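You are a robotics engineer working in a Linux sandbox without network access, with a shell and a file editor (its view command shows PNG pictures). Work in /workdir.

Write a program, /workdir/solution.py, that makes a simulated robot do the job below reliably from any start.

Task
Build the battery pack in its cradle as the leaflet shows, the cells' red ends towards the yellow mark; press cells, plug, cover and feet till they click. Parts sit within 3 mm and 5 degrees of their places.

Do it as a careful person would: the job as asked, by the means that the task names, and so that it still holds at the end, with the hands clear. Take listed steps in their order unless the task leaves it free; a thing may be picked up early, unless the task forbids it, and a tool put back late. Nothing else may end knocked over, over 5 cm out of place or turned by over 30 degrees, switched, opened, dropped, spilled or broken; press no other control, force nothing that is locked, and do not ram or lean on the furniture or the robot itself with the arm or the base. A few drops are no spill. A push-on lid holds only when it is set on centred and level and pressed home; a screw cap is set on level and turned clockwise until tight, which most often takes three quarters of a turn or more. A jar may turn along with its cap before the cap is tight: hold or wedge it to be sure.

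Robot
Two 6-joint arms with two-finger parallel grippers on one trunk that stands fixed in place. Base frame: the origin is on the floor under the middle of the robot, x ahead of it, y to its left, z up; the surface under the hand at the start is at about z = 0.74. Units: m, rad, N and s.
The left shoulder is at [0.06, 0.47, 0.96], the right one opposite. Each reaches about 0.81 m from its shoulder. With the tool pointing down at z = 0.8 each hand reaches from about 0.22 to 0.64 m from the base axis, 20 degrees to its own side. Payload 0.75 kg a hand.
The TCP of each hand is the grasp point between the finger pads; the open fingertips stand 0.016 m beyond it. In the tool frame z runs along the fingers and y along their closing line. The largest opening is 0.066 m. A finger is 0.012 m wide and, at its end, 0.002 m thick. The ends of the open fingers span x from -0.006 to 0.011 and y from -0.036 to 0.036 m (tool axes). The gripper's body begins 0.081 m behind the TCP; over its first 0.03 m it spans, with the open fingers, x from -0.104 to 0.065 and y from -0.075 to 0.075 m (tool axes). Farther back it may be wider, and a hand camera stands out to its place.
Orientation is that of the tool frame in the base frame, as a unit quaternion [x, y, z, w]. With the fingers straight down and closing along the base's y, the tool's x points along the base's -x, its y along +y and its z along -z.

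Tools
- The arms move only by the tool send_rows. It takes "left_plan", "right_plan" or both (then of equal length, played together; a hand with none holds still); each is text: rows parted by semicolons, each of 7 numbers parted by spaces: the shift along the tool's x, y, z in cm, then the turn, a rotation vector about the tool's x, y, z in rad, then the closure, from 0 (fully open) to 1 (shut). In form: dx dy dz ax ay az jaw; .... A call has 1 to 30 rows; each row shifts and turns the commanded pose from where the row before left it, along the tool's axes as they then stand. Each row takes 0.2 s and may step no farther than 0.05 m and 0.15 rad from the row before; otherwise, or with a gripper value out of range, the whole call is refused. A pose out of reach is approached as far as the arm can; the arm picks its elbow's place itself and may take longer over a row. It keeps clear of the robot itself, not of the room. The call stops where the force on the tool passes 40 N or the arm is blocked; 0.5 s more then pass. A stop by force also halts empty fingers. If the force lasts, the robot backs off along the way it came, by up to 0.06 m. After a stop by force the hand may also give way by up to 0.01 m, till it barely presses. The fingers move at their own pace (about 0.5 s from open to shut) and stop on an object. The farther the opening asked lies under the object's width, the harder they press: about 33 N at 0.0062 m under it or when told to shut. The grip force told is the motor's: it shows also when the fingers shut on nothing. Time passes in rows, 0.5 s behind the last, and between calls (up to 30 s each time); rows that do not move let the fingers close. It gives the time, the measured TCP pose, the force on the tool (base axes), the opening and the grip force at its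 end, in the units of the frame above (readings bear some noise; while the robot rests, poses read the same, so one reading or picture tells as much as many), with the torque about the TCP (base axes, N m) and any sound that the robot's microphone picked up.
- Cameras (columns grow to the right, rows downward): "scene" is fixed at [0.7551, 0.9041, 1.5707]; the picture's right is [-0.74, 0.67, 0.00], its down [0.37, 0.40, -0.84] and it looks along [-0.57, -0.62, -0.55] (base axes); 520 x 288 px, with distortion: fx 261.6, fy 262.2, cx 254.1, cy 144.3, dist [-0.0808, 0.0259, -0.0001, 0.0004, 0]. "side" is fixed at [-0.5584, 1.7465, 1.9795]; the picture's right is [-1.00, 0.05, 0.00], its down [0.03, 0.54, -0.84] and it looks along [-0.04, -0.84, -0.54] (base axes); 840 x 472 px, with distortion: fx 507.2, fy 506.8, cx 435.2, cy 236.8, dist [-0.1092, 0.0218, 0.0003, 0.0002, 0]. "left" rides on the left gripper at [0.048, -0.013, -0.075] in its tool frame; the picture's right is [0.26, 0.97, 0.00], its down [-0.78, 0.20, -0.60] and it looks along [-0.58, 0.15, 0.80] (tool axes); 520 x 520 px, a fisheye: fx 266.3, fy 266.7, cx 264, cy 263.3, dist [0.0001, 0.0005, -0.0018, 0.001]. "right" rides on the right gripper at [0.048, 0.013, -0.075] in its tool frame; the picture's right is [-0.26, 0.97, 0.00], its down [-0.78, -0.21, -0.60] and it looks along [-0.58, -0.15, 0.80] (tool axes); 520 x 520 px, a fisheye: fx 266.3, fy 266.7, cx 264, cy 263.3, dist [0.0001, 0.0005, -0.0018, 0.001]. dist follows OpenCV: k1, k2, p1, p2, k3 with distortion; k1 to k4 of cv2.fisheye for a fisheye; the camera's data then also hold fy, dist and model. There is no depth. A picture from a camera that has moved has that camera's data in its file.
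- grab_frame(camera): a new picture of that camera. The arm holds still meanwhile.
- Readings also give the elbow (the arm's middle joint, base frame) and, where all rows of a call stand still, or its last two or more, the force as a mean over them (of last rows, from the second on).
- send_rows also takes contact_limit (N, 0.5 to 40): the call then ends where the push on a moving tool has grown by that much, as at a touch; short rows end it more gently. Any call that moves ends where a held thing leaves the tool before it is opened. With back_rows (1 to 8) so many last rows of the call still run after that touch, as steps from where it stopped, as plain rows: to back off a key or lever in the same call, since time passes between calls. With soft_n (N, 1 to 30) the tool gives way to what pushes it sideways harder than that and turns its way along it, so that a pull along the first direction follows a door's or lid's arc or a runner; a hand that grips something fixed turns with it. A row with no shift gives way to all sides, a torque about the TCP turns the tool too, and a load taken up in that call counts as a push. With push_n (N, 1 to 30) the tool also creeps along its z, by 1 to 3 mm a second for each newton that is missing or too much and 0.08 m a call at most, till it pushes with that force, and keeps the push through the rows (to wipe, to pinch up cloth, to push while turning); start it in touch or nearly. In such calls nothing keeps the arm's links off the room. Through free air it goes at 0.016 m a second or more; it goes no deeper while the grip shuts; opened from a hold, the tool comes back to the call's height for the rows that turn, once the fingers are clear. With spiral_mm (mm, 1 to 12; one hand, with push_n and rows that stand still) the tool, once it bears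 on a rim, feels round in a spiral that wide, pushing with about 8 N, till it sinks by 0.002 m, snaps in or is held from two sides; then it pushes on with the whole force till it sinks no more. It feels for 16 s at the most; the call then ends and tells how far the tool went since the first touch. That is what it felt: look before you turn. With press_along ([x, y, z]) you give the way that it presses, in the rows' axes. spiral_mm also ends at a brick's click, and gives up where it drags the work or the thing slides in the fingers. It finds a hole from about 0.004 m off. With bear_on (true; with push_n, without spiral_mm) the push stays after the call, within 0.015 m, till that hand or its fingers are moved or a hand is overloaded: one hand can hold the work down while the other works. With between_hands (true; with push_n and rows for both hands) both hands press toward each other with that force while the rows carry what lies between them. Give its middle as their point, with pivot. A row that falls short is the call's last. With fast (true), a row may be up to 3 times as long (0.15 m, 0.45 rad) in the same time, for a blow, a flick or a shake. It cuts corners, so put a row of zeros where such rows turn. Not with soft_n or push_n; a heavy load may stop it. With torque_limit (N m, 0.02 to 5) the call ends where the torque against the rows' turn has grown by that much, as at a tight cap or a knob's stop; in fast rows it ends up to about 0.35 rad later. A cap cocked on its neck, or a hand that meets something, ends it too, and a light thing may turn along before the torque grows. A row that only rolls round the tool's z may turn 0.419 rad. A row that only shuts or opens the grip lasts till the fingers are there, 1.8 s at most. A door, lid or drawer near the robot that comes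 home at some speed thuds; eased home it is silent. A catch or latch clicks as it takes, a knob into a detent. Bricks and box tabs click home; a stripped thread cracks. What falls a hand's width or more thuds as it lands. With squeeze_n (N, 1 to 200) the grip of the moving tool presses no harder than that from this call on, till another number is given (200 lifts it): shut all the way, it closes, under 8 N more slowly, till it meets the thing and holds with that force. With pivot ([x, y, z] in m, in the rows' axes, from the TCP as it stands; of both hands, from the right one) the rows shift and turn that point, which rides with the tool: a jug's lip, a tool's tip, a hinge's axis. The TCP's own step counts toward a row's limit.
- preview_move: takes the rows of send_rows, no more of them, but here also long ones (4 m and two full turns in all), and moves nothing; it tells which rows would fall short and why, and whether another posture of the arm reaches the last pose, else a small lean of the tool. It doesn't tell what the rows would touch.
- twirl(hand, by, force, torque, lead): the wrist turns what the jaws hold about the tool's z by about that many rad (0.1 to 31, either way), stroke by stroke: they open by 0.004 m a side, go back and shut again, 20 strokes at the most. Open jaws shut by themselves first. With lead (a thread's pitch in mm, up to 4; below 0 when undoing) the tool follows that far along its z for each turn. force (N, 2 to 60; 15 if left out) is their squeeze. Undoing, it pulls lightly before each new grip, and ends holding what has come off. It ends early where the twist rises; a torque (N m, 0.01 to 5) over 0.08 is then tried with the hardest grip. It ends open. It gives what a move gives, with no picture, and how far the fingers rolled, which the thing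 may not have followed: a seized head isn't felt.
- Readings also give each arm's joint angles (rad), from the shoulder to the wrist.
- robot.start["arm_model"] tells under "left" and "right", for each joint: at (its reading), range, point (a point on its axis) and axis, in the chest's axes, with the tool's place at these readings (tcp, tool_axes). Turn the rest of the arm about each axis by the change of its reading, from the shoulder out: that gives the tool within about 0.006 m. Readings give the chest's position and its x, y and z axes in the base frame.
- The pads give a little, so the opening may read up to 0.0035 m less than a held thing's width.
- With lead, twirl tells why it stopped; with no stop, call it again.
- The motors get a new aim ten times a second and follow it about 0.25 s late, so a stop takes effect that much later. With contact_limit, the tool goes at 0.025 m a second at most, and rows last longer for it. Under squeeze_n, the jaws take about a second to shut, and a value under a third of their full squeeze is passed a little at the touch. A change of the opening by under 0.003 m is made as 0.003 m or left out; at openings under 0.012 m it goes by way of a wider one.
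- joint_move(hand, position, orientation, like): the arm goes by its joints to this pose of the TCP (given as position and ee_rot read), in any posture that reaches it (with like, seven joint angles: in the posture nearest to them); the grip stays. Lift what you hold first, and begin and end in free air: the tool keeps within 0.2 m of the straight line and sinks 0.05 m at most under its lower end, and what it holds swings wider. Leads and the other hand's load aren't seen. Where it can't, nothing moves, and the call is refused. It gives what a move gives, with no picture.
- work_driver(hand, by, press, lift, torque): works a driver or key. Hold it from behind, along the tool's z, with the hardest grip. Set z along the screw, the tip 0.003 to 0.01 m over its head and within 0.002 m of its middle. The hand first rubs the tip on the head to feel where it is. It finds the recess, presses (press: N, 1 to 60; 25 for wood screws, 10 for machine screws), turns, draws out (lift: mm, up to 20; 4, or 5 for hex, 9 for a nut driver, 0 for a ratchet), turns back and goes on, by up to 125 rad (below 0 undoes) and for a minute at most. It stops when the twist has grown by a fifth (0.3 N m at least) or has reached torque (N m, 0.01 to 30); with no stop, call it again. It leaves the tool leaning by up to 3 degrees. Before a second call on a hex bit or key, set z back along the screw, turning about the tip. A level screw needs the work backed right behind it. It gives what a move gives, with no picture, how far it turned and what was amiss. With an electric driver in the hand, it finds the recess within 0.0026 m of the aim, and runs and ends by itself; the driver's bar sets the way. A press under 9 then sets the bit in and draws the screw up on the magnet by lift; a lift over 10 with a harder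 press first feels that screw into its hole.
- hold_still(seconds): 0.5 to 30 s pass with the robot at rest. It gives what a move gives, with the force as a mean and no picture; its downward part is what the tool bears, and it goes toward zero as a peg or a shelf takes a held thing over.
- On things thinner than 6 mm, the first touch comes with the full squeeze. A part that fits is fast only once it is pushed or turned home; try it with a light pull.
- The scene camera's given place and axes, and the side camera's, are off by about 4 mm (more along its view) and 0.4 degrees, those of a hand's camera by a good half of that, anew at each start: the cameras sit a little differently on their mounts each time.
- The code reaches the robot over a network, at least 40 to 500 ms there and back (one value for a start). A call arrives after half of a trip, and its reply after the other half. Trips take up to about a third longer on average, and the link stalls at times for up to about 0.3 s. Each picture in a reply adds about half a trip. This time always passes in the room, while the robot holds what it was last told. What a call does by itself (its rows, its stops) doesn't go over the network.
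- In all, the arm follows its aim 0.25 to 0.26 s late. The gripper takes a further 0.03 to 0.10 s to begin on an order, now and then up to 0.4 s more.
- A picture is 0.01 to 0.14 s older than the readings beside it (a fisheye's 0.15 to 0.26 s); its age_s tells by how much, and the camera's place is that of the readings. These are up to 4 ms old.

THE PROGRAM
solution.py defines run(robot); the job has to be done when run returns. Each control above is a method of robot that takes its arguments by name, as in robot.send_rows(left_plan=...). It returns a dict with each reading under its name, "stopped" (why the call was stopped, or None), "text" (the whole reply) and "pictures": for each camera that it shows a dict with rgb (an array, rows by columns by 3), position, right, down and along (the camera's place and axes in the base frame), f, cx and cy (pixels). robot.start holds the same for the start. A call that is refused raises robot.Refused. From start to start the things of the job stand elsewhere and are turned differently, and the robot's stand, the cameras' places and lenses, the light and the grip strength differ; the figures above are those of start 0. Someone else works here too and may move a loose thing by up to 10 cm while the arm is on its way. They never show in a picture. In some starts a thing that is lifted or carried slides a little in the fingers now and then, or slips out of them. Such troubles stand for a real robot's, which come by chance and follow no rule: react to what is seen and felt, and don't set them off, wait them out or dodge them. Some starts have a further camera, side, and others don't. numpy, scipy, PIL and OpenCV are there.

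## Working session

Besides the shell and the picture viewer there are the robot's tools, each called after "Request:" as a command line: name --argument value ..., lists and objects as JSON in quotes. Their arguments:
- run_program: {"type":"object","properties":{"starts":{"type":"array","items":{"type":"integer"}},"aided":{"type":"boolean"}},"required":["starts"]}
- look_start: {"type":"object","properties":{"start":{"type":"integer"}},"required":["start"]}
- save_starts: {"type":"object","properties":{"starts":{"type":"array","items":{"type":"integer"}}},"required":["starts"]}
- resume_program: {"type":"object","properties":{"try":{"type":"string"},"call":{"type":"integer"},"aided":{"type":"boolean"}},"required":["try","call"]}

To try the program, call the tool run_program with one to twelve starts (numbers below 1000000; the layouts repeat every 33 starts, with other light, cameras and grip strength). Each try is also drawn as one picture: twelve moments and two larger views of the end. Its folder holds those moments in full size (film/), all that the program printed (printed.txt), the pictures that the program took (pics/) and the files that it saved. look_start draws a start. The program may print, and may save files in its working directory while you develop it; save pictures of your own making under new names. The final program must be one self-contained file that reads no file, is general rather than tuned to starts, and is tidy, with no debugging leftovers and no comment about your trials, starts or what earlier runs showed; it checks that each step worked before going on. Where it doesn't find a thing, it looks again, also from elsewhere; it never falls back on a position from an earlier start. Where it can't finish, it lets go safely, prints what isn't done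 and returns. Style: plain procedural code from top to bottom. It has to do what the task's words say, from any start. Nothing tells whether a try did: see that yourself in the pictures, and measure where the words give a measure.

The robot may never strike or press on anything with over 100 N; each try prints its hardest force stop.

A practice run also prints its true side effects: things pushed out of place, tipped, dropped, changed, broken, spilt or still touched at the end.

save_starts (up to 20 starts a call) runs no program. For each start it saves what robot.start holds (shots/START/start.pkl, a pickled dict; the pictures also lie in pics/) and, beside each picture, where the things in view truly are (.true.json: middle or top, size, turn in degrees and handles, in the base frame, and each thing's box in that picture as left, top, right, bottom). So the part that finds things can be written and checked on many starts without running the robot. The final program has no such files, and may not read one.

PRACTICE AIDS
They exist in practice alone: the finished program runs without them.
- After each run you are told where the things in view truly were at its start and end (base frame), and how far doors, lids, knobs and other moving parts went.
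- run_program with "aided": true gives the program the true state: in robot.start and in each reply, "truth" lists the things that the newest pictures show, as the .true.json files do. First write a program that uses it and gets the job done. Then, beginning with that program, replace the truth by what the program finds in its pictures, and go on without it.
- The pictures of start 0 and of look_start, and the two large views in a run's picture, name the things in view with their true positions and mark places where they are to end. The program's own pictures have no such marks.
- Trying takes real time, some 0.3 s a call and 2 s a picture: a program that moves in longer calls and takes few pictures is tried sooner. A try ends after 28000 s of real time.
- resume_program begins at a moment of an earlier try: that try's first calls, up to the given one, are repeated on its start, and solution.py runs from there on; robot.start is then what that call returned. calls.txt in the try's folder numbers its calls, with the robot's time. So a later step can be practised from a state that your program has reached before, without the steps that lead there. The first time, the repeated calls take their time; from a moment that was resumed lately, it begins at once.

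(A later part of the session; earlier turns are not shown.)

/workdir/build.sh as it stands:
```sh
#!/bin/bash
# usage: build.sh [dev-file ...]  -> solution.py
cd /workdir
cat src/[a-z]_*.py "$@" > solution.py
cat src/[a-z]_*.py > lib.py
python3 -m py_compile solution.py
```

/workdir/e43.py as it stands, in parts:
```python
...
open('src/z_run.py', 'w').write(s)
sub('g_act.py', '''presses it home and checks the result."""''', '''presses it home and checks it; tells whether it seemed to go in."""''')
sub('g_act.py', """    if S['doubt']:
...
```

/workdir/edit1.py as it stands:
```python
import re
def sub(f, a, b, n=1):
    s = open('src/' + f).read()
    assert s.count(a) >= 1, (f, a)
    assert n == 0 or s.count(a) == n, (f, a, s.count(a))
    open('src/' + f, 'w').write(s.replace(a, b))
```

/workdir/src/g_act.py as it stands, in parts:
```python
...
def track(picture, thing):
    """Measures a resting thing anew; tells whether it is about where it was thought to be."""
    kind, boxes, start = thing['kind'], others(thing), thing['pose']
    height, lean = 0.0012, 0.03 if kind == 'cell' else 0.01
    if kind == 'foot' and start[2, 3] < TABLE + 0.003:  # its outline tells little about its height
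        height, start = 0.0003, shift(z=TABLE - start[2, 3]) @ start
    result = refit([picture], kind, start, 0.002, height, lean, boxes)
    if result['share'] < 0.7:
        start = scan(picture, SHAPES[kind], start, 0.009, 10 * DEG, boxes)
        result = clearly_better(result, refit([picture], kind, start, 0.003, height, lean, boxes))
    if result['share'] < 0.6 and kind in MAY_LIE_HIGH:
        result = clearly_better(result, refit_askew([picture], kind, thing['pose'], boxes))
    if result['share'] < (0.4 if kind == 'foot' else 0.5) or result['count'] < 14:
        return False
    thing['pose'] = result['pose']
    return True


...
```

```bash
cd /workdir && cat src/z_run.py; cat dev/trace.py
```

```text
# ---------------------------------------------------------------- the job

def begin(robot):
    S.clear()
    S.update(robot=robot, reading=dict(robot.start), things=[], former=[], sightings={}, marks={}, goal={}, failed=[])
    S.update(clicks=0, slipped=False, doubt=False)
    for key in ('offsets', 'mount'):
        S[key] = {hand: np.zeros(6) for hand in HANDS}
    S['aim'] = {hand: read_pose(hand) for hand in HANDS}
    S['band'] = {hand: BAND.copy() for hand in HANDS}
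    S['jaw'] = {hand: WIDEST for hand in HANDS}
    for hand in HANDS:
        anchor(hand)


def get_ready():
    """Calibrates the arms and finds the things; tells whether the cradle was found."""
    pictures = overview()
    if not find_cradle(pictures):
        return False
    S['things'] = [{'kind': 'cradle', 'pose': S['cradle'], 'placed': True}]
    survey(pictures)
    return True


def too_far(cell):
    return min(np.linalg.norm((cell['pose'][:3, 3] - shoulder(hand))[:2]) for hand in HANDS) > 0.69


def behind_pack(foot):
    x, y, _ = apply(inv(S['cradle']), foot['pose'][:3, 3])
    return abs(x) < 0.14 and -0.045 < y < 0.07


def park(things):
    """Sets one of the things, which are of one kind, down on a free spot of the bench."""
    kind = things[0]['kind']
    seat = {'shell': np.eye(4), 'cell': FAR_ROW[1], 'foot': FOOT_SEATS[0]}[kind]
    plan = plan_seating(things, [S['cradle'] @ SHELL_SEAT @ seat], park=True)
    if np.isfinite(plan['cost']) and take(plan):
        set_down(plan)
    if kind == 'shell' or not np.isfinite(plan['cost']):
        look_around()


def clear_cradle():
    """Parks what lies on the cradle, and the cells and feet that the pack would put out of reach."""
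    for shell in filter(in_the_way, known('shell', False)):
        park([shell])
    for _ in range(12):
        cells, feet = known('cell', False), known('foot', False)
        things = list(filter(in_the_way, cells)) or list(filter(too_far, cells)) or list(filter(behind_pack, feet))
        if not things:
            return
        park(things)


def make_room():
    """Parks the small thing that lies nearest to the shell."""
    near = [thing for thing in known('cell', False) + known('foot', False) if crowding(thing['pose'])]
    if near:
        park([max(near, key=lambda thing: crowding(thing['pose']))])


def bring(kind, seats):
    """Makes one move that brings a thing of that kind towards one of the seats; tells whether it found one."""
    if not known(kind, False) or kind == 'plug' and not inspect(known(kind)[0]):
        return False
    loose = known(kind, False)
    first = [thing for thing in loose if in_the_way(thing)] or loose
    plan = plan_seating(first, [seat_frame(kind) @ seat for seat in seats])
    if not np.isfinite(plan['cost']):
        make_room()
        return False
    if take(plan):
        if plan['spot']:
            set_down(plan)
        elif not put_in(plan, seats[plan['seat']]) and kind == 'shell':
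            clear_cradle()
    return True


def install(kind, seats):
    """Fills all the seats with things of that kind; tells whether that has worked."""
    searches = 0
    for _ in range(2 * len(seats) + 11):
        if kind != 'shell' and not install('shell', [SHELL_SEAT]):
            return False
        free = [seat for seat in seats if not any(thing['seat'] is seat for thing in known(kind, True))]
        if not free:
            return True
        if missing(kind) and (searches < 3 or not known(kind, False)):
            searches += 1
            search_closely(kind)
        if not any(fill_from_near(kind, seat) for seat in free) and not bring(kind, free):
            look_around()
    return False


STEPS = (('the shell', 'shell', [SHELL_SEAT]),
         ('the far row of cells', 'cell', FAR_ROW),
         ('the near row of cells', 'cell', NEAR_ROW),
         ('the board', 'board', [BOARD_SEAT]),
         ('the plug', 'plug', [PLUG_SEAT]),
         ('the cover', 'cover', [COVER_SEAT]),
         ('the feet', 'foot', FOOT_SEATS))


def build_pack():
    """Takes the leaflet's steps in their order; gives what is left undone."""
    clear_cradle()
    for step, (_, kind, seats) in enumerate(STEPS):
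        if not install(kind, seats):
            return [name for name, _, _ in STEPS[step:]]
    look_around()
    return [] if install('shell', [SHELL_SEAT]) else ['the pack does not lie flat in its cradle']


def run(robot):
    begin(robot)
    if not get_ready():
        print('Nothing is done: the cradle was not found.')
        return
    undone = build_pack()
    for hand in HANDS:
        go_to_rest(hand)
    if undone:
        print('Not done:', ', '.join(undone) + '.')


import pickle, time, traceback
np.set_printoptions(linewidth=200, suppress=True, precision=1)
LOG, FITS, TRUTH, EVENTS, CUR = [], [], [], [], {}
LIMIT = [8, 16]
NOTES = open('notes.txt', 'w')
def note(*a):
    print(f"[{S['reading']['t']:.0f}|{len(LOG) - 1}]", *a, file=NOTES, flush=True)
    if a[0] in ('PUT', 'SURVEY', 'TIPS', '  STOP', 'ANCHOR'): EVENTS.append({'PUT': lambda: a[1][:2] + '+-'[not a[2]], 'SURVEY': lambda: 'S' + a[1], 'TIPS': lambda: 'tips' + '+-'[not a[1]], '  STOP': lambda: 'slip' if 'left the' in a[1] else 'STOP', 'ANCHOR': lambda: 'anchor'}[a[0]]())
_look = look
def look(hand):
    raw = call(S['robot'].grab_frame, camera=hand)
    if 'heard' in raw.get('text', ''): note('  SAID (look)', [l for l in raw['text'].split('\n') if 'heard' in l])
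    p = prepare(hand, raw['pictures'][hand], opening(hand))
    p['index'] = len(LOG)
    LOG.append({k: v for k, v in p.items() if k not in ('smooth', 'free', 'rgb')})
    LOG[-1].update(t=S['reading']['t'], truth=raw.get('truth'), things=[dict(t) for t in S.get('things', [])])
    return p
_fit = fit
def fit(pictures, shape, start, spread, boxes=(), *a, **k):
    r = _fit(pictures, shape, start, spread, boxes, *a, **k)
    o = shape(apply(inv(r['pose']), eye(pictures[0])[:3, 3])).astype(np.float32) if len(pictures) == 1 else None
    FITS.append(dict(r, pics=[p.get('index') for p in pictures], outline=o, start=start, spread=spread, boxes=boxes))
    return r
def six(M): return untwist(M) * [1000, 1000, 1000, 1 / DEG, 1 / DEG, 1 / DEG]
def lean(M): return int(np.degrees(np.arccos(min(1, -M[2, 2]))))
_plan = plan_seating
def plan_seating(things, seats, park=False):
    p = _plan(things, seats, park)
    if np.isfinite(p['cost']):
        note('PLAN', things[0]['kind'], p['hand'], 'spot' if p['spot'] else f"seat{p['seat']}", f"cost {p['cost']:.1f} lean", lean(p['from'] @ p['grasp']), lean(p['to'] @ p['grasp']), 'from', p['from'][:3, 3] * 1000, 'to', p['to'][:3, 3] * 1000)
    else: note('PLAN', things[0]['kind'], 'none')
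    return p
_track = track
def track(picture, thing):
    before = thing['pose']; n = len(FITS)
    ok = _track(picture, thing)
    r = max(FITS[n:], key=lambda r: r['count'])
    note(' track', ok, six(inv(before) @ r['pose']), r['count'], f"{r['share']:.2f}")
    return ok
_grip = measure_grip
def measure_grip(picture, thing):
    before = thing['grip']; n = len(FITS)
    ok = _grip(picture, thing)
    note(' grip', ok, six(inv(before) @ thing['grip']), [(f['count'], round(float(f['share']), 2)) for f in FITS[n:]], f"w {picture['opening'] * 1000:.1f}")
    return ok
_station = measure_station
def measure_station(picture, kind, held=None):
    n = len(FITS); before = seat_frame(kind)
    r = _station(picture, kind, held)
    CUR['station'] = before if r is None else r
    if r is None: EVENTS.append('GONE')
    note(' station', None if r is None else six(inv(before) @ r), 'play', six(inv(before) @ seat_frame(kind))[[0, 1, 5]], [(f['count'], round(float(f['share']), 2)) for f in FITS[n:]])
    return r
_settle = settle
def settle(hand, goal, *a, **k):
    r = _settle(hand, goal, *a, **k)
    e = tool(hand) @ inv(goal)
    note(' settle', (tool(hand)[:3, 3] - goal[:3, 3]) * 1000, rotvec(e[:3, :3]) / DEG)
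    return r
_send = send
def send(paths, **options):
    r = _send(paths, **options)
    if r['stopped']: note('  FELT' if 'push_n' in options else '  STOP', r['stopped'][:170])
    if 'heard: pop' in r.get('text', ''): EVENTS.append('POP')
    for line in r.get('text', '').split('\n'):
        if not line.startswith(('t:', 'left', 'right', 'chest', 'stopped', 'stops so')) and 'stops so far' not in line: note('  SAID', line[:150])
    return r
_push = push
def push(hand, force, *a, **k):
    r = _push(hand, force, *a, **k)
    if CUR.get('seat') is not None:
        t = CUR['plan']['thing']; F = inv(CUR['station'])
        at = (tool(hand) @ t['grip'])[:3, 3] if opening(hand) > 0.005 or t['kind'] == 'board' else apply(tool(hand), TIP.mean(0))
        note('  push', -force[2], (apply(F, at) - CUR['seat'][:3, 3]) * 1000, r[hand + '_wrist_force'][2])
    return r
_take = take
def take(plan):
    CUR['plan'] = plan; CUR['seat'] = None
    r = _take(plan)
    note('TAKE', r, apply(inv(plan['thing']['grip']), TIP).round(4).ravel() * 1000 if r else '')
    return r
_lower = lower_into_seat
def lower_into_seat(hand, thing, seat):
    CUR['seat'] = seat; c = S['clicks']
    r = _lower(hand, thing, seat); note('LOWER', r, 'clicks', S['clicks'] - c); return r
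_feel = feel_round
def feel_round(hand):
    _feel(hand); t = CUR['plan']['thing']; EVENTS.append('spiral')
    note('  push', 'spiral', (apply(inv(CUR['station']), (tool(hand) @ t['grip'])[:3, 3]) - CUR['seat'][:3, 3]) * 1000, 0)
_offset = offset_from_seat
def offset_from_seat(*a):
    r = _offset(*a); note(' offset', None if r is None else six(r), FITS[-1]['count'], f"{FITS[-1]['share']:.2f}"); return r
_tips = press_with_fingertips
def press_with_fingertips(*a):
    r = _tips(*a); note('TIPS', r); return r
_put = put_in
def put_in(plan, seat):
    entered = _put(plan, seat); r = plan['thing']['placed']; note('PUT', plan['thing']['kind'], r)
    CUR['bad'] = CUR.get('bad', 0) + (not r)
    if CUR['bad'] > LIMIT[0]: raise Exception('too many bad puts')
    return entered
MOVES = []
_learn = learn_friction
def learn_friction(hand):
    goal, lead = S['goal'][hand]
    MOVES.append(dict(hand=hand, t=S['reading']['t'], goal=goal, lead=lead, aim=joints(hand, S['aim'][hand]), read=read_joints(hand), band=S['band'][hand].copy(), w=opening(hand), jaw=S['jaw'][hand]))
    _learn(hand)
_jaw = set_jaw
def set_jaw(hand, width, **k):
    r = _jaw(hand, width, **k)
    if width > 0: note(' jaw', f"{width * 1000:.1f} {opening(hand) * 1000:.1f}")
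    if width > 0.024 and opening(hand) < S['jaw'][hand] - 0.0015: EVENTS.append('stall')
    return r
_anchor = anchor
def anchor(hand):
    if LOG: note('ANCHOR', hand, tool(hand)[:3, 3] * 1000)
    _anchor(hand)
_inspect = inspect
def inspect(thing):
    r = _inspect(thing); note('INSPECT', r, [t['pose'][2, :3] for t in known(thing['kind'])]); return r
_survey = survey
def survey(pictures):
    _survey(pictures)
    note('SURVEY', ''.join(str(len(known(k))) for k in COUNT) + ('' if known('shell', True) or not any('seat' in t for t in S['things']) else 'out'))
    CUR['surveys'] = CUR.get('surveys', 0) + 1
    if CUR['surveys'] > LIMIT[1]: raise Exception('too many surveys')
_closely = search_closely
def search_closely(kind):
    _closely(kind); note('CLOSELY', kind, missing(kind)); EVENTS.append('close' + '+-'[missing(kind) > 0])
_top = find_on_top
def find_on_top(pictures, kind, *a):
    n = missing(kind); _top(pictures, kind, *a); note('ONTOP', kind, n, missing(kind), S['things'][-1]['pose'][:3, 3] * 1000); EVENTS.append('top' + '+-'[missing(kind) == n])
_home = press_home
def press_home(picture, thing, seat):
    CUR['plan'] = dict(CUR.get('plan', {}), thing=thing); CUR['seat'] = seat
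    r = _home(picture, thing, seat); note('HOME', r, thing['placed']); return r
_run = run
def run(robot):
    try: _run(robot)
    except Exception: traceback.print_exc(file=__import__('sys').stdout)
    finally:
        keep = {k: S[k] for k in S if k not in ('robot', 'reading')}
        pickle.dump(dict(pics=LOG, fits=FITS, S=keep, moves=MOVES), open('log.pkl', 'wb'))
        print(' '.join(EVENTS), 'clicks', S['clicks'], 'cpu', round(time.process_time()))
```

```bash
cd /workdir && cat src/a_base.py
```

```text
"""Builds the battery pack: shell, six cells, board, plug, cover and two feet, in the leaflet's order.

The arms calibrate themselves on the cradle. Every part is then found in the hand cameras, measured
again in the fingers, brought over its seat, pressed home and checked in a last picture.
Poses are 4 x 4 matrices; lengths are in metres unless a name or comment says otherwise.
"""
import cv2
import numpy as np
from scipy.spatial.transform import Rotation

HANDS = ('left', 'right')
SIDE = {'left': 1, 'right': -1}
OTHER = {'left': 'right', 'right': 'left'}
MM = 0.001
DEG = np.pi / 180
TABLE = 0.74
WIDEST = 0.066

S = {}  # everything that the program knows; filled by run()


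# ---------------------------------------------------------------- poses

def rx(a):
    return np.array([[1, 0, 0], [0, np.cos(a), -np.sin(a)], [0, np.sin(a), np.cos(a)]])


def ry(a):
    return np.array([[np.cos(a), 0, np.sin(a)], [0, 1, 0], [-np.sin(a), 0, np.cos(a)]])


def rz(a):
    return np.array([[np.cos(a), -np.sin(a), 0], [np.sin(a), np.cos(a), 0], [0, 0, 1]])


def rot(vector):
    return cv2.Rodrigues(np.array(vector, float))[0]


def rotvec(R):
    return Rotation.from_matrix(R).as_rotvec()


def pose(R=np.eye(3), p=(0, 0, 0)):
    M = np.eye(4)
    M[:3, :3], M[:3, 3] = R, p
    return M


def shift(x=0.0, y=0.0, z=0.0):
    return pose(p=(x, y, z))


def inv(M):
    return pose(M[:3, :3].T, -M[:3, :3].T @ M[:3, 3])


def apply(M, points):
    return np.asarray(points, float) @ M[:3, :3].T + M[:3, 3]


def twist(x):
    return pose(rot(x[3:]), x[:3])


def untwist(M):
    return np.r_[M[:3, 3], rotvec(M[:3, :3])]


def yaw_of(M):
    return np.arctan2(M[1, 0], M[0, 0])


def wrap(a):
    return (a + np.pi) % (2 * np.pi) - np.pi


def unit(v):
    return v / (np.linalg.norm(v, axis=-1, keepdims=True) + 1e-12)


def orthonormal(R):
    u, _, v = np.linalg.svd(R)
    return u @ v


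def lying(x, y, z, yaw):
    return pose(rz(yaw), (x, y, z))


# ---------------------------------------------------------------- the arms

DOWN = np.diag([-1.0, 1.0, -1.0])
FLANGE = ry(-np.pi / 2) @ DOWN
UPPER_ARM, ELBOW_BEND, FOREARM, HAND_LENGTH = 0.30585, 0.19595, 0.3, 0.1998
REACH = 0.602  # shoulder to wrist, with the elbow still a little bent
SHOULDER_STOP = 1.22
# Friction holds a joint while its aim leads it by something between these two angles.
BAND = np.array([[-2.7, -46, -12, -2.7, -6, -3], [2.7, -5, 2.5, 2.7, 1, 3]]) * 1e-3
SAG = np.array([-0.08, -0.035])  # how these change for the shoulder, per m that the wrist is farther out than 0.5 m
STIFFNESS = np.array([80.0, 210.0, 260.0, 60.0, 80.0, 30.0])  # N m per rad


def shoulder(hand):
    return np.array([0.06, 0.47 * SIDE[hand], 0.96])


def forward(hand, q):
    """Tool pose and Jacobian at the six joint angles q."""
    base = shoulder(hand)
    A = rz(q[0])
    elbow = base + (A @ ry(q[1] + ELBOW_BEND))[:, 2] * UPPER_ARM
    B = A @ ry(q[1] + q[2] - np.pi / 2)
    wrist = elbow + B[:, 0] * FOREARM
    C = B @ rx(q[3])
    D = C @ ry(q[4])
    R = D @ rx(q[5]) @ FLANGE
    p = wrist + R[:, 2] * HAND_LENGTH
    axes = np.array([A[:, 2], A[:, 1], A[:, 1], B[:, 0], C[:, 1], D[:, 0]])
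    arms = p - np.array([base, base, elbow, wrist, wrist, wrist])
    return pose(R, p), np.hstack([np.cross(axes, arms), axes]).T


def wrist_of(hand, poses):
    return poses[..., :3, 3] - poses[..., :3, 2] * HAND_LENGTH - shoulder(hand)


def joints(hand, M):
    """Joint angles for a tool pose, with the elbow up."""
    w = wrist_of(hand, M)
    bend = np.arccos(np.clip((w @ w - UPPER_ARM ** 2 - FOREARM ** 2) / (2 * UPPER_ARM * FOREARM), -1, 1))
    lean = np.arctan2(np.hypot(w[0], w[1]), w[2])
    lean -= np.arctan2(FOREARM * np.sin(bend), UPPER_ARM + FOREARM * np.cos(bend))
    q = [np.arctan2(w[1], w[0]), lean - ELBOW_BEND, bend + ELBOW_BEND]
    W = (rz(q[0]) @ ry(q[1] + q[2] - np.pi / 2)).T @ M[:3, :3] @ FLANGE.T
    return np.array(q + [np.arctan2(W[1, 0], -W[2, 0]), np.arccos(np.clip(W[0, 0], -1, 1)),
                         np.arctan2(W[0, 1], W[0, 2])])


def read_pose(hand):
    reading = S['reading']
    return pose(Rotation.from_quat(reading[hand + '_ee_rot']).as_matrix(), reading[hand + '_position'])


def true_pose(hand, as_read):
    return forward(hand, joints(hand, as_read) + S['offsets'][hand])[0]


def tool(hand):
    """Where the tool truly is."""
    return true_pose(hand, read_pose(hand))


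def opening(hand):
    return S['reading'][hand + '_gripper_width']


def slack(hand, poses):
    """How much farther out the wrist could go before the arm is stretched or the shoulder nears its stop."""
    x, y, z = np.moveaxis(wrist_of(hand, poses), -1, 0)
    lean = SHOULDER_STOP - 0.02 + ELBOW_BEND + S['offsets'][hand][1]
    drop = np.clip(UPPER_ARM * np.cos(lean) - z, 0, FOREARM)
    return np.minimum(np.sqrt(np.maximum(REACH ** 2 - z ** 2, 0.01)),
                      UPPER_ARM * np.sin(lean) + np.sqrt(FOREARM ** 2 - drop ** 2)) - np.hypot(x, y)


def in_reach(hand, M):
    q = joints(hand, M)
    return slack(hand, M) > 0.017 and abs(q[3]) < 1.3 and 0.3 < q[4] < 2.1 and abs(q[5]) < 2.88 and q[2] < 2.6


def pulled_in(hand, M, margin=0.002):
    """The pose, drawn towards the shoulder as far as is needed to leave that much slack."""
    return shift(*unit(wrist_of(hand, M)[:2]) * min(slack(hand, M) - margin, 0)) @ M


def read_joints(hand):
    return joints(hand, read_pose(hand))


def call(control, **arguments):
    """Calls one of the robot's controls, keeps its readings and counts the clicks. A refusal counts as a stop."""
    try:
        reply = control(**arguments)
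    except S['robot'].Refused as reason:
        return {'stopped': f'refused: {reason}'}
    S['reading'].update(reply)
    heard = ' '.join(line for line in reply.get('text', '').split('\n') if line.startswith('heard'))
    S['clicks'] += heard.count('snap') + heard.count('click') - heard.count('pop')  # a pop is a catch that has let go
    return reply


def send(paths, **options):
    """Plays the aims in paths (hand: list of poses); returns the last reply."""
    steps = {}
    for hand, path in paths.items():
        steps[hand] = []
        for aim in path:
            step = untwist(inv(S['aim'][hand]) @ aim)
            count = int(max(np.linalg.norm(step[:3]) / 0.049, np.linalg.norm(step[3:]) / 0.147)) + 1
            parts = [twist(step * i / count) for i in range(count + 1)]
            steps[hand] += [untwist(inv(a) @ b) for a, b in zip(parts, parts[1:])]
            S['aim'][hand] = aim
    count = max(len(rows) for rows in steps.values())
    for first in range(0, count, 30):
        plans = {}
        for hand, rows in steps.items():
            rows = (rows + [np.zeros(6)] * (count - len(rows)))[first:first + 30]
            plans[hand + '_plan'] = '; '.join(
                ' '.join('%.5f' % v for v in [*row[:3] * 100, *row[3:], 1 - S['jaw'][hand] / WIDEST]) for row in rows)
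        reply = call(S['robot'].send_rows, **plans, **options)
        if reply['stopped']:
            S['slipped'] |= 'left the tool' in reply['stopped']
            S['aim'].update({hand: read_pose(hand) for hand in paths})
            break
    return reply


def route(hand, start, end, pace):
    """Poses from start to end along a line, turning the way that the wrist's roll allows."""
    turn = joints(hand, end) - joints(hand, start)
    spin = Rotation.from_matrix(end[:3, :3] @ start[:3, :3].T).as_quat()
    spin = turn[0] - turn[5] + wrap(2 * np.arctan2(spin[2], spin[3]) - turn[0] + turn[5])
    tilt = rotvec(start[:3, :3].T @ rz(-spin) @ end[:3, :3])
    line = end[:3, 3] - start[:3, 3]
    count = int(max(np.linalg.norm(line) / pace, (abs(spin) + np.linalg.norm(tilt)) / 0.13)) + 1
    margin = np.clip(min(slack(hand, start), slack(hand, end)), -0.001, 0.006)
    return [pulled_in(hand, pose(rz(spin * t) @ start[:3, :3] @ rot(tilt * t), start[:3, 3] + line * t), margin)
            for t in np.arange(1, count + 1) / count]


def band_at(hand, q):
    band = S['band'][hand].copy()
    band[:, 1] += SAG * (UPPER_ARM * np.sin(q[1] + ELBOW_BEND) + FOREARM * np.sin(q[1] + q[2]) - 0.5)
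    return band


def aim_for(hand, q, lead):
    """The aim under which the joints come to rest at q; lead is 1 for a rising joint, -1 for a falling one."""
    low, high = band_at(hand, q)
    q = q + (low + high) / 2 + lead * (high - low) / 2
    q[1], q[2] = min(q[1], SHOULDER_STOP - 0.008), max(q[2], ELBOW_BEND + 0.1)
    return forward(hand, q)[0]


def aims(hand, targets, pace):
    """The aims that bring the tool through the true poses in targets, with friction allowed for."""
    now, here = read_joints(hand), tool(hand)
    low, high = band_at(hand, now)
    lead = np.clip((2 * (joints(hand, S['aim'][hand]) - now) - low - high) / (high - low), -1, 1)
    path = []
    for target in targets:
        for M in route(hand, here, target, pace):
            goal = joints(hand, M) - S['offsets'][hand]
            before, lead = lead, np.clip(lead + (goal - now) / 0.0015, -1, 1)
            if abs(lead[1] - before[1]) > 0.7:
                path.append(aim_for(hand, now, lead))
            path.append(aim_for(hand, goal, lead))
            now, here = goal, M
    S['goal'][hand] = now, lead
    return path + path[-1:]


def learn_friction(hand):
    """Shifts the friction band by part of what the last move in free air has missed."""
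    goal, lead = S['goal'][hand]
    miss = np.clip(goal - read_joints(hand), -0.015, 0.015)
    band = S['band'][hand] + 0.45 * miss
    band[:, 1] += 0.35 * miss[1] * lead[1] * np.array([-1, 1])
    S['band'][hand] = np.clip(band, BAND - 0.03, BAND + 0.03)
    S['band'][hand][0, 1] = min(S['band'][hand][0, 1], S['band'][hand][1, 1] - 0.02)


def move(hand, *targets, pace=0.035, free=True):
    """Moves the tool through the poses; tells whether it was not stopped. Free means that it should touch nothing."""
    if send({hand: aims(hand, targets, pace)})['stopped']:
        return False
    if free and np.linalg.norm((forward(hand, S['goal'][hand][0])[0] - read_pose(hand))[:3, 3]) > 0.022:
        anchor(hand)
        return not send({hand: aims(hand, targets[-1:], pace)})['stopped']
    if free:
        learn_friction(hand)
    return True


def move_both(targets):
    if not send({hand: aims(hand, targets[hand], 0.035) for hand in HANDS})['stopped']:
        for hand in HANDS:
            learn_friction(hand)


def push(hand, force, rows=4, sink=0.0):
    """Bears on what lies under the tool with a force (base axes), rising over some rows."""
    q = read_joints(hand)
    J = forward(hand, q + S['offsets'][hand])[1]
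    way = np.linalg.solve(J, np.r_[unit(np.array(force, float)), 0, 0, 0])
    load = J[:3].T @ force / STIFFNESS + way * sink
    path = [aim_for(hand, q + load * i / rows, np.tanh(way * 2)) for i in range(1, rows + 1)]
    return send({hand: path + path[-1:]})


def feel_round(hand):
    """Bears down and feels round in a spiral, till what the tool holds sinks in."""
    down = S['aim'][hand][:3, :3].T @ [0, 0, -1]
    send({hand: [S['aim'][hand]] * 2}, push_n=10, spiral_mm=3, press_along=down.tolist())
    anchor(hand)


def relax(hand):
    """Takes the load off the joints without moving them."""
    return send({hand: [aim_for(hand, read_joints(hand), np.zeros(6))]})


def set_jaw(hand, width, **options):
    S['jaw'][hand] = float(np.clip(width, 0, WIDEST))
    return send({hand: [S['aim'][hand]] * 2}, **options)


def anchor(hand):
    """Gives the arm a known aim that holds it where it stands; an arm that falls short or seeks drops its aim."""
    M = aim_for(hand, read_joints(hand), np.zeros(6))
    reply = call(S['robot'].joint_move, hand=hand, position=M[:3, 3].tolist(),
                 orientation=Rotation.from_matrix(M[:3, :3]).as_quat().tolist())
    S['aim'][hand] = read_pose(hand) if reply['stopped'] else M
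```

```bash
cd /workdir && cat > tstat_track.py <<'EOF'
import glob, re, collections
import numpy as np
rows = collections.defaultdict(list)
for f in sorted(glob.glob('runs/04[1-3]_start*/notes.txt') + glob.glob('runs/03[459]_start*/notes.txt')):
    kind = None; pend = []
    for line in open(f):
        m = re.search(r'\] PLAN (\w+)', line)
        if m: kind = m.group(1); pend = []
        m = re.search(r'\]  track (\w+) \[(.*?)\] (\d+) ([\d.]+)', line)
        if m: pend.append((m.group(1), [float(v) for v in m.group(2).split()], int(m.group(3)), float(m.group(4))))
        m = re.search(r'\] TAKE (\w+)', line)
        if m:
            for p in pend: rows[kind].append((f.split('/')[1], m.group(1)) + p)
            pend = []
for kind, rs in rows.items():
    s = np.array([r[-1] for r in rs if r[1] == 'True'])
    print(kind, len(s), np.percentile(s, [0, 1, 5, 25, 50]).round(2))
for kind in ('shell', 'cover'):
    for r in rows[kind]:
        if r[-1] < 0.78: print(kind, r)
EOF
timeout 100 python3 tstat_track.py
```

```text
cell 1254 [0.73 0.86 0.87 0.92 0.98]
shell 240 [0.77 0.82 0.9  0.96 0.98]
board 136 [0.51 0.51 0.54 0.59 0.68]
plug 314 [0.61 0.66 0.79 0.91 0.96]
cover 158 [0.77 0.86 0.93 0.99 1.  ]
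foot 362 [0.42 0.5  0.57 0.72 0.81]
shell ('035_start165', 'False', 'False', [6.1, 3.3, 0.2, 0.0, -0.0, 0.7], 85, 0.47)
shell ('041_start173', 'True', 'True', [-0.1, 0.1, -0.0, 0.1, 0.0, 0.0], 152, 0.77)
shell ('043_start205', 'False', 'True', [-1.7, -1.2, -0.6, 0.1, -0.2, -0.1], 111, 0.61)
shell ('043_start205', 'False', 'True', [1.3, 0.1, 0.7, -0.0, 0.0, 0.1], 137, 0.51)
shell ('043_start205', 'False', 'True', [1.1, -1.2, 0.6, -0.1, -0.2, 0.1], 136, 0.59)
cover ('039_start192', 'True', 'True', [1.5, -0.6, -0.5, -0.1, -0.0, -0.2], 142, 0.77)
```

```bash
cd /workdir && grep -c "STOP" runs/04[1-3]_start*/notes.txt runs/03[459]_start*/notes.txt | grep -v ":0" ; grep -h -B3 "STOP" runs/04[23]_start*/notes.txt | cut -c1-200 | head -70
```

```text
runs/041_start173/notes.txt:13
runs/041_start179/notes.txt:1
runs/041_start180/notes.txt:1
runs/042_start193/notes.txt:1
runs/042_start194/notes.txt:1
runs/043_start205/notes.txt:3
runs/043_start207/notes.txt:1
runs/034_start125/notes.txt:2
runs/034_start126/notes.txt:11
runs/034_start128/notes.txt:1
runs/035_start147/notes.txt:1
runs/035_start148/notes.txt:1
runs/035_start155/notes.txt:1
runs/035_start165/notes.txt:2
runs/039_start167/notes.txt:1
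runs/039_start168/notes.txt:2
runs/039_start178/notes.txt:3
runs/039_start187/notes.txt:2
runs/039_start192/notes.txt:2
[398|58]  track True [ 0.4 -0.3  0.4 -0.  -0.5 -0.1] 85 1.00
[403|58]  settle [-0.3  1.3  0.7] [ 0.1 -0.1 -0.3]
[404|58]  settle [-0.2 -0.7 -1. ] [ 0.2  0.2 -0.3]
[408|58]   STOP stopped in row 5 (left hand): the held thing left the tool; the commanded pose is now the measured one
--
[453|71]  settle [ 2.   0.3 -0.5] [ 0.  -0.3  0. ]
[456|72]  grip True [ 2.5 -0.1  1.3 -0.   1.5 -0.3] [(25, 0.46), (53, 0.96)] w 16.7
[456|72] TAKE True [ -6.2   0.1  -0.4 -13.9   0.1  -4.6]
[459|72]   STOP stopped in row 9 (left hand): the held thing left the tool; the commanded pose is now the measured one
--
[256|36]  settle [-0.7 -0.8 -0.5] [-0.   0.1  0.1]
[259|37]  grip True [ 0.6 -0.4  0.1  0.   0.4  0.1] [(53, 0.98), (51, 0.96)] w 17.0
[259|37] TAKE True [-3.7  0.4 -2.1  4.9  0.4 -4.2]
[262|37]   STOP stopped in row 7 (right hand): the held thing left the tool; the commanded pose is now the measured one
--
[358|52]  track True [-0.1 -0.  -0.  -0.  -0.  -0.1] 226 1.00
[361|52]  settle [ 0.  -0.3 -0.3] [-0.1  0.1  0.2]
[367|52]  settle [ 0.4 -1.2  1.7] [-0.1 -0.4 -0.2]
[368|52]   STOP stopped in row 1 (left hand): the force on the tool passed its limit at 40 N (the readings are from after the stop); the commanded pose is now the measured one
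--
[429|64]  track True [ 1.1 -1.2  0.6 -0.1 -0.2  0.1] 136 0.59
[431|64]  settle [ 0.8 -1.   0.3] [-0.2  0.  -0.1]
[436|64]  settle [ 0.1 -0.6  1.2] [ 0.4 -0.4 -0.5]
[437|64]   STOP stopped in row 1 (left hand): the force on the tool passed its limit at 40 N (the readings are from after the stop); the commanded pose is now the measured one
--
[442|69]  settle [ 2.7 -0.7  9.1] [-0.3 -0.9 -0.2]
[442|70]  track True [-0.1 -0.2  0.5  0.   0.8  0.3] 80 0.94
[445|70]  settle [ 0.5 -0.1  2.9] [ 0.1 -0.4  0.2]
[447|70]   STOP stopped in row 3 (left hand): the force on the tool passed its limit at 40 N (the readings are from after the stop); the commanded pose is now the measured one
```

```bash
cd /workdir && sed -i "s#glob.glob('runs/04\[1-3\]_start\*/notes.txt') + glob.glob('runs/03\[459\]_start\*/notes.txt')#glob.glob('runs/03[0-3678]_*/notes.txt') + glob.glob('runs/02[4-9]_*/notes.txt')#" tstat_track.py && timeout 100 python3 tstat_track.py; sed -n 1,200p runs/043_start205/notes.txt | grep -n -v "settle\|jaw" | sed -n 1,90p | cut -c1-170
```

```text
cell 620 [0.5  0.74 0.87 0.92 0.96]
shell 118 [0.82 0.84 0.93 0.97 0.98]
board 56 [0.52 0.53 0.54 0.61 0.7 ]
plug 120 [0.69 0.74 0.86 0.94 0.98]
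cover 64 [0.89 0.9  0.92 0.99 1.  ]
foot 134 [0.45 0.49 0.55 0.68 0.82]
1:[72|11] SURVEY 1116112
2:[72|11] PLAN cell right spot cost 1.6 lean 0 0 from [ 504.2 -116.1  753.9] to [ 555. -255.  749.]
3:[93|12]  track True [ 1.2 -0.2 -0.5  0.   0.7 -0.1] 83 1.00
5:[95|13]  track True [ 0.3 -0.   0.4 -0.   0.9 -0.1] 79 0.93
8:[102|14]  grip True [ 1.1 -0.4  1.6  0.   0.1 -0.2] [(47, 0.89), (46, 0.88)] w 17.0
9:[102|14] TAKE True [-5.   0.4 -4.7  3.7  0.5 -3.3]
10:[110|15]  grip True [-0.3  0.   0.5 -0.   0.6 -0.2] [(47, 0.89), (46, 0.88)] w 17.0
12:[120|16]  track True [-0.1  1.8  0.4  0.   1.4  0.2] 78 0.92
13:[120|16] PLAN cell right spot cost 2.5 lean 25 0 from [446.4  71.9 753.5] to [ 420. -150.  749.]
14:[136|17]  track True [-0.3  0.2  1.2  0.   1.1 -0. ] 74 0.87
16:[138|18]  track True [-0.4  0.3  0.7 -0.   0.4 -0.3] 74 0.87
20:[149|19]  grip True [ 0.8 -0.2  0.9 -0.  -0.3 -0.3] [(40, 0.75), (47, 0.89), (20, 0.36), (37, 0.67), (47, 0.89), (47, 0.89), (47, 0.89), (20, 0.42)] w 17.0
21:[149|19] TAKE True [ 0.3  0.2 -9.   9.   0.2 -7.6]
22:[155|20]  grip True [ 0.5  0.  -0.5  0.  -0.2  0.2] [(44, 0.81), (48, 0.91)] w 17.0
24:[164|21]  track False [-0.   9.2  0.   0.  -0.   9. ] 25 0.29
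25:[181|29] SURVEY 1116112
26:[197|29] PLAN cell right spot cost 1.9 lean 6 6 from [458.6 -27.5 754.2] to [ 495. -405.  749.]
27:[207|30]  track True [-0.6  0.3  0.7  0.  -0.7 -0.1] 80 0.94
29:[209|31]  track True [ 0.3 -0.   0.9  0.  -0.6 -0.1] 83 0.98
32:[221|32]  grip True [-0.3  0.2  0.5 -0.  -0.  -0.2] [(49, 0.96), (48, 0.94)] w 17.0
33:[221|32] TAKE True [ 6.  -0.2 -3.8 -2.6 -0.2 -1.6]
34:[228|33]  grip True [ 0.   0.1 -0.  -0.   0.  -0.1] [(48, 0.96), (48, 0.96)] w 17.0
36:[237|34]  track True [-1.8 -0.3  0.6  0.  -0.9  0.5] 85 1.00
37:[237|34] PLAN cell right spot cost 2.9 lean 26 24 from [528.5 -19.9 754.5] to [ 345. -435.  749.]
38:[248|35]  track True [-0.  -0.2  1.  -0.   0.2 -0.1] 85 1.00
40:[250|36]  track True [-0.3 -0.1  0.2 -0.   0.2 -0.1] 85 1.00
43:[259|37]  grip True [ 0.6 -0.4  0.1  0.   0.4  0.1] [(53, 0.98), (51, 0.96)] w 17.0
44:[259|37] TAKE True [-3.7  0.4 -2.1  4.9  0.4 -4.2]
45:[262|37]   STOP stopped in row 7 (right hand): the held thing left the tool; the commanded pose is now the measured one
47:[288|45] SURVEY 1116112
48:[304|45] PLAN cell right spot cost 1.7 lean 0 0 from [493.9 -85.7 754.1] to [420. -60. 749.]
49:[314|46]  track True [ 0.3  0.   0.6  0.   0.7 -0.2] 80 0.94
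51:[316|47]  track True [-0.  -0.3  0.7 -0.   1.  -0.2] 78 0.92
54:[326|48]  grip True [-0.  -0.3  0.1 -0.   0.6 -0.3] [(46, 0.87), (46, 0.87)] w 17.0
55:[326|48] TAKE True [-5.   0.3 -3.3  3.7  0.4 -1.9]
56:[332|49]  grip True [ 0.2 -0.  -0.1  0.  -0.2 -0. ] [(47, 0.89), (48, 0.89)] w 17.0
58:[342|50]  track True [-1.4 -1.8 -0.1 -0.   0.7  0.2] 76 0.89
59:[342|50] PLAN shell left seat0 cost 5.8 lean 35 36 from [431.5 201.3 740.9] to [496.3 -50.  745.1]
60:[356|51]  track True [ 0.6 -0.  -0.5 -0.1 -0.6  0.1] 263 0.99
62:[358|52]  track True [-0.1 -0.  -0.  -0.  -0.  -0.1] 226 1.00
65:[368|52]   STOP stopped in row 1 (left hand): the force on the tool passed its limit at 40 N (the readings are from after the stop); the commanded pose is now the meas
67:[396|60] SURVEY 1116112
68:[413|60] TAKE False 
69:[413|60] PLAN shell left seat0 cost 8.4 lean 11 11 from [434.  202.1 740.7] to [496.3 -50.  745.1]
70:[421|61]  track True [-1.7 -1.2 -0.6  0.1 -0.2 -0.1] 111 0.61
72:[423|62]  track True [-8.5 -0.2 -0.6 -0.2 -0.1  0. ] 156 0.92
73:[423|62] TAKE False 
74:[423|62] PLAN shell left seat0 cost 8.8 lean 36 36 from [423.8 200.9 739.5] to [496.3 -50.  745.1]
75:[427|63]  track True [ 1.3  0.1  0.7 -0.   0.   0.1] 137 0.51
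77:[429|64]  track True [ 1.1 -1.2  0.6 -0.1 -0.2  0.1] 136 0.59
80:[437|64]   STOP stopped in row 1 (left hand): the force on the tool passed its limit at 40 N (the readings are from after the stop); the commanded pose is now the meas
82:[465|72] SURVEY 1116112
83:[484|72] TAKE False 
84:[484|72] PLAN shell left spot cost 12.6 lean 0 0 from [354.7 201.9 740.1] to [375. 195. 740.]
85:[492|73]  track True [-1.4  0.4 -0.6  0.2 -0.4  0. ] 221 0.96
87:[494|74]  track True [ 0.4 -0.1  0.   0.3  0.   0. ] 202 0.98
90:[500|75]  grip True [ 0.1 -0.3 -0.1  0.1  0.  -0.2] [(156, 0.87), (156, 0.87)] w 57.3
91:[500|75] TAKE True [ 3.9  0.3  0.5 -4.8  0.3  1.9]
92:[504|76]  grip True [ 0.1 -0.   0.   0.   0.   0. ] [(154, 0.86), (154, 0.86)] w 57.3
94:[514|77]  track True [ 0.6 -1.2 -0.6 -0.1 -0.3 -0.6] 210 0.98
95:[514|77] PLAN shell left seat0 cost 6.4 lean 18 18 from [375.9 194.  739.4] to [496.3 -50.  745.1]
96:[522|78]  track True [ 1.2  0.5  0.2 -0.   0.2  0. ] 268 0.94
98:[524|79]  track True [ 0.1 -0.2  0.3 -0.1  0.  -0. ] 264 0.93
101:[530|80]  grip True [ 0.8  1.1 -0.1  0.5 -0.1  0.5] [(224, 0.85), (225, 0.86)] w 57.3
102:[530|80] TAKE True [-78.7  -0.3   2.3 -70.8  -0.4   6.4]
103:[537|81]  grip True [-0.6 -0.4 -7.1  0.1  5.1 -0.4] [(81, 0.31), (222, 0.85)] w 57.3
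104:[537|81]  station [ 0.5 -0.4  0.7 -0.  -0.1 -0.1] play [0. 0. 0.] [(82, 0.9)]
106:[539|82]  grip True [-0.1 -0.  -0.   0.   0.1  0. ] [(212, 0.82), (212, 0.82)] w 57.3
107:[539|82]  station [ 0.6 -0.7  0.4 -0.  -0.  -0.1] play [0. 0. 0.] [(76, 1.0)]
109:[548|82]   push 3 [ 0.5 -0.3  1.2] 6.1
110:[549|82]   push 8 [1.  0.2 1.7] 13.9
111:[549|82] LOWER True clicks 0
113:[572|90] SURVEY 1116112
114:[587|90] PUT shell True
115:[587|90] PLAN cell right seat1 cost 0.1 lean 5 9 from [ 497.  -406.1  748. ] to [510.8 -50.3 757.8]
116:[594|91]  track True [0.8 0.  0.4 0.  0.4 0.2] 85 1.00
118:[595|92]  track True [ 0.  -0.1  0.2 -0.   0.9 -0.2] 84 0.99
121:[603|93]  grip True [ 1.2 -0.3  1.1 -0.   0.3 -0.1] [(52, 0.98), (51, 0.98)] w 17.0
122:[603|93] TAKE True [-4.3  0.3 -5.1  4.5  0.3 -4.6]
123:[612|94]  grip True [ 0.   0.  -0.1  0.   0.5  0. ] [(51, 0.98), (51, 0.98)] w 17.0
124:[612|94]  station [ 0.4  0.1  0.4  0.  -0.1  0. ] play [0.  0.1 0.1] [(89, 1.0), (139, 0.95)]
126:[614|95]  grip True [ 0.   0.   0.1  0.   0.4 -0.1] [(52, 0.98), (52, 0.98)] w 17.0
127:[614|95]  station [-1.2  0.4  0.5  0.   0.1 -0. ] play [-0.4  0.   0. ] [(77, 1.0), (117, 0.98)]
129:[621|95]   push 3 [ 1.  -1.   5.1] 5.2
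130:[623|95]   SAID heard: snap
131:[623|95]   push 8 [ 0.9 -1.2  1.6] 9.3
132:[623|95] LOWER True clicks 1
134:[628|96]  station [ 0.6  0.   0.7  0.  -0.1 -0.2] play [ 0.   0.1 -0.1] [(158, 1.0), (253, 0.98)]
135:[628|96] PUT cell True
136:[628|96] PLAN cell left seat0 cost 0.3 lean 5 15 from [370.1 127.8 749.7] to [512.3  20.  757.8]
```

```bash
cd /workdir && head -c 600 runs/043_start205/calls.txt; grep -n " 36[0-9]\.\| 43[0-9]\." runs/043_start205/calls.txt | cut -c1-260 | head -20; grep -n "TRUNK" src/*.py | head; cat runs/043_start205/printed.txt | cut -c1-600
```

```text
1 1.4 s joint_move
2 2.3 s joint_move
3 4.3 s send_rows
4 4.5 s grab_frame
5 4.8 s grab_frame
6 7.7 s send_rows
7 7.8 s grab_frame
8 8.1 s grab_frame
9 10.7 s send_rows
10 10.9 s grab_frame
11 11.2 s grab_frame
12 14.1 s send_rows
13 14.2 s grab_frame
14 14.5 s grab_frame
15 35.8 s send_rows
16 41.5 s send_rows
17 41.7 s grab_frame
18 48.8 s send_rows
19 51.7 s send_rows
20 51.9 s grab_frame
21 57.0 s send_rows
22 62.7 s send_rows
23 62.9 s grab_frame
24 70.0 s send_rows
25 72.4 s send_rows
26 72.6 s grab_frame
27 92.8 s send_rows
28 93.0 s grab_frame
29 94.7 s send_rows
30 94.8 s grab_frame
3171:171 360.8 s send_rows
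172:172 362.3 s send_rows
173:173 363.4 s send_rows
174:174 364.5 s send_rows
175:175 365.6 s send_rows
176:176 366.7 s send_rows
177:177 367.6 s send_rows
178:178 369.0 s send_rows
206:206 431.3 s send_rows
207:207 432.9 s send_rows
208:208 434.0 s send_rows
209:209 435.1 s send_rows
210:210 436.2 s send_rows
211:211 437.1 s send_rows
212:212 438.5 s send_rows
213:213 439.8 s send_rows
src/e_find.py:284:TRUNK = (0.18, 0.91)  # the robot's own trunk reaches to this x, up to this z
src/e_find.py:356:    heights = np.where(MAP[..., 0] < TRUNK[0] - 0.012, np.float32(TRUNK[1] - TABLE - 0.015), S['strangers'])
src/f_plan.py:95:    doubtful = good & (poses[:, 0, 3] < TRUNK[0] + 0.24)
src/f_plan.py:97:    good[doubtful] = ~(body < TRUNK).all(2).any(1)
S1116112 S1116112 slip S1116112 STOP S1116112 STOP S1116112 S1116112 sh+ ce+ ce+ ce+ ce+ ce+ ce+ bo+ pl+ co+ fo+ anchor spiral fo+ S1116112 clicks 10 cpu 154
```

```bash
cd /workdir && cat > e60.py <<'EOF'
from edit1 import sub
sub('g_act.py', """    if result['share'] < (0.4 if kind == 'foot' else 0.5) or result['count'] < 14:
        return False
    thing['pose'] = result['pose']""", """    if result['share'] < {'foot': 0.4, 'shell': 0.65, 'cover': 0.65}.get(kind, 0.5) or result['count'] < 14:
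        return False
    thing['pose'] = result['pose']""")
EOF
./py e60.py && ./build.sh dev/trace.py && timeout 250 ./py tsmoke.py runs/034_start126 | tail -5
```

```text
behind [np.False_, np.False_] []
park cell left 2.0 [-0.22  0.13]
park cell left 2.9 [ 0.16 -0.09]
park cell left 7.0 [-0.1   0.09]
{'holder': (1, 0), 'shell': (1, 0), 'cover': (1, 0), 'cell': (6, 3), 'board': (1, 0), 'plug': (1, 0), 'foot': (2, 0)}
```

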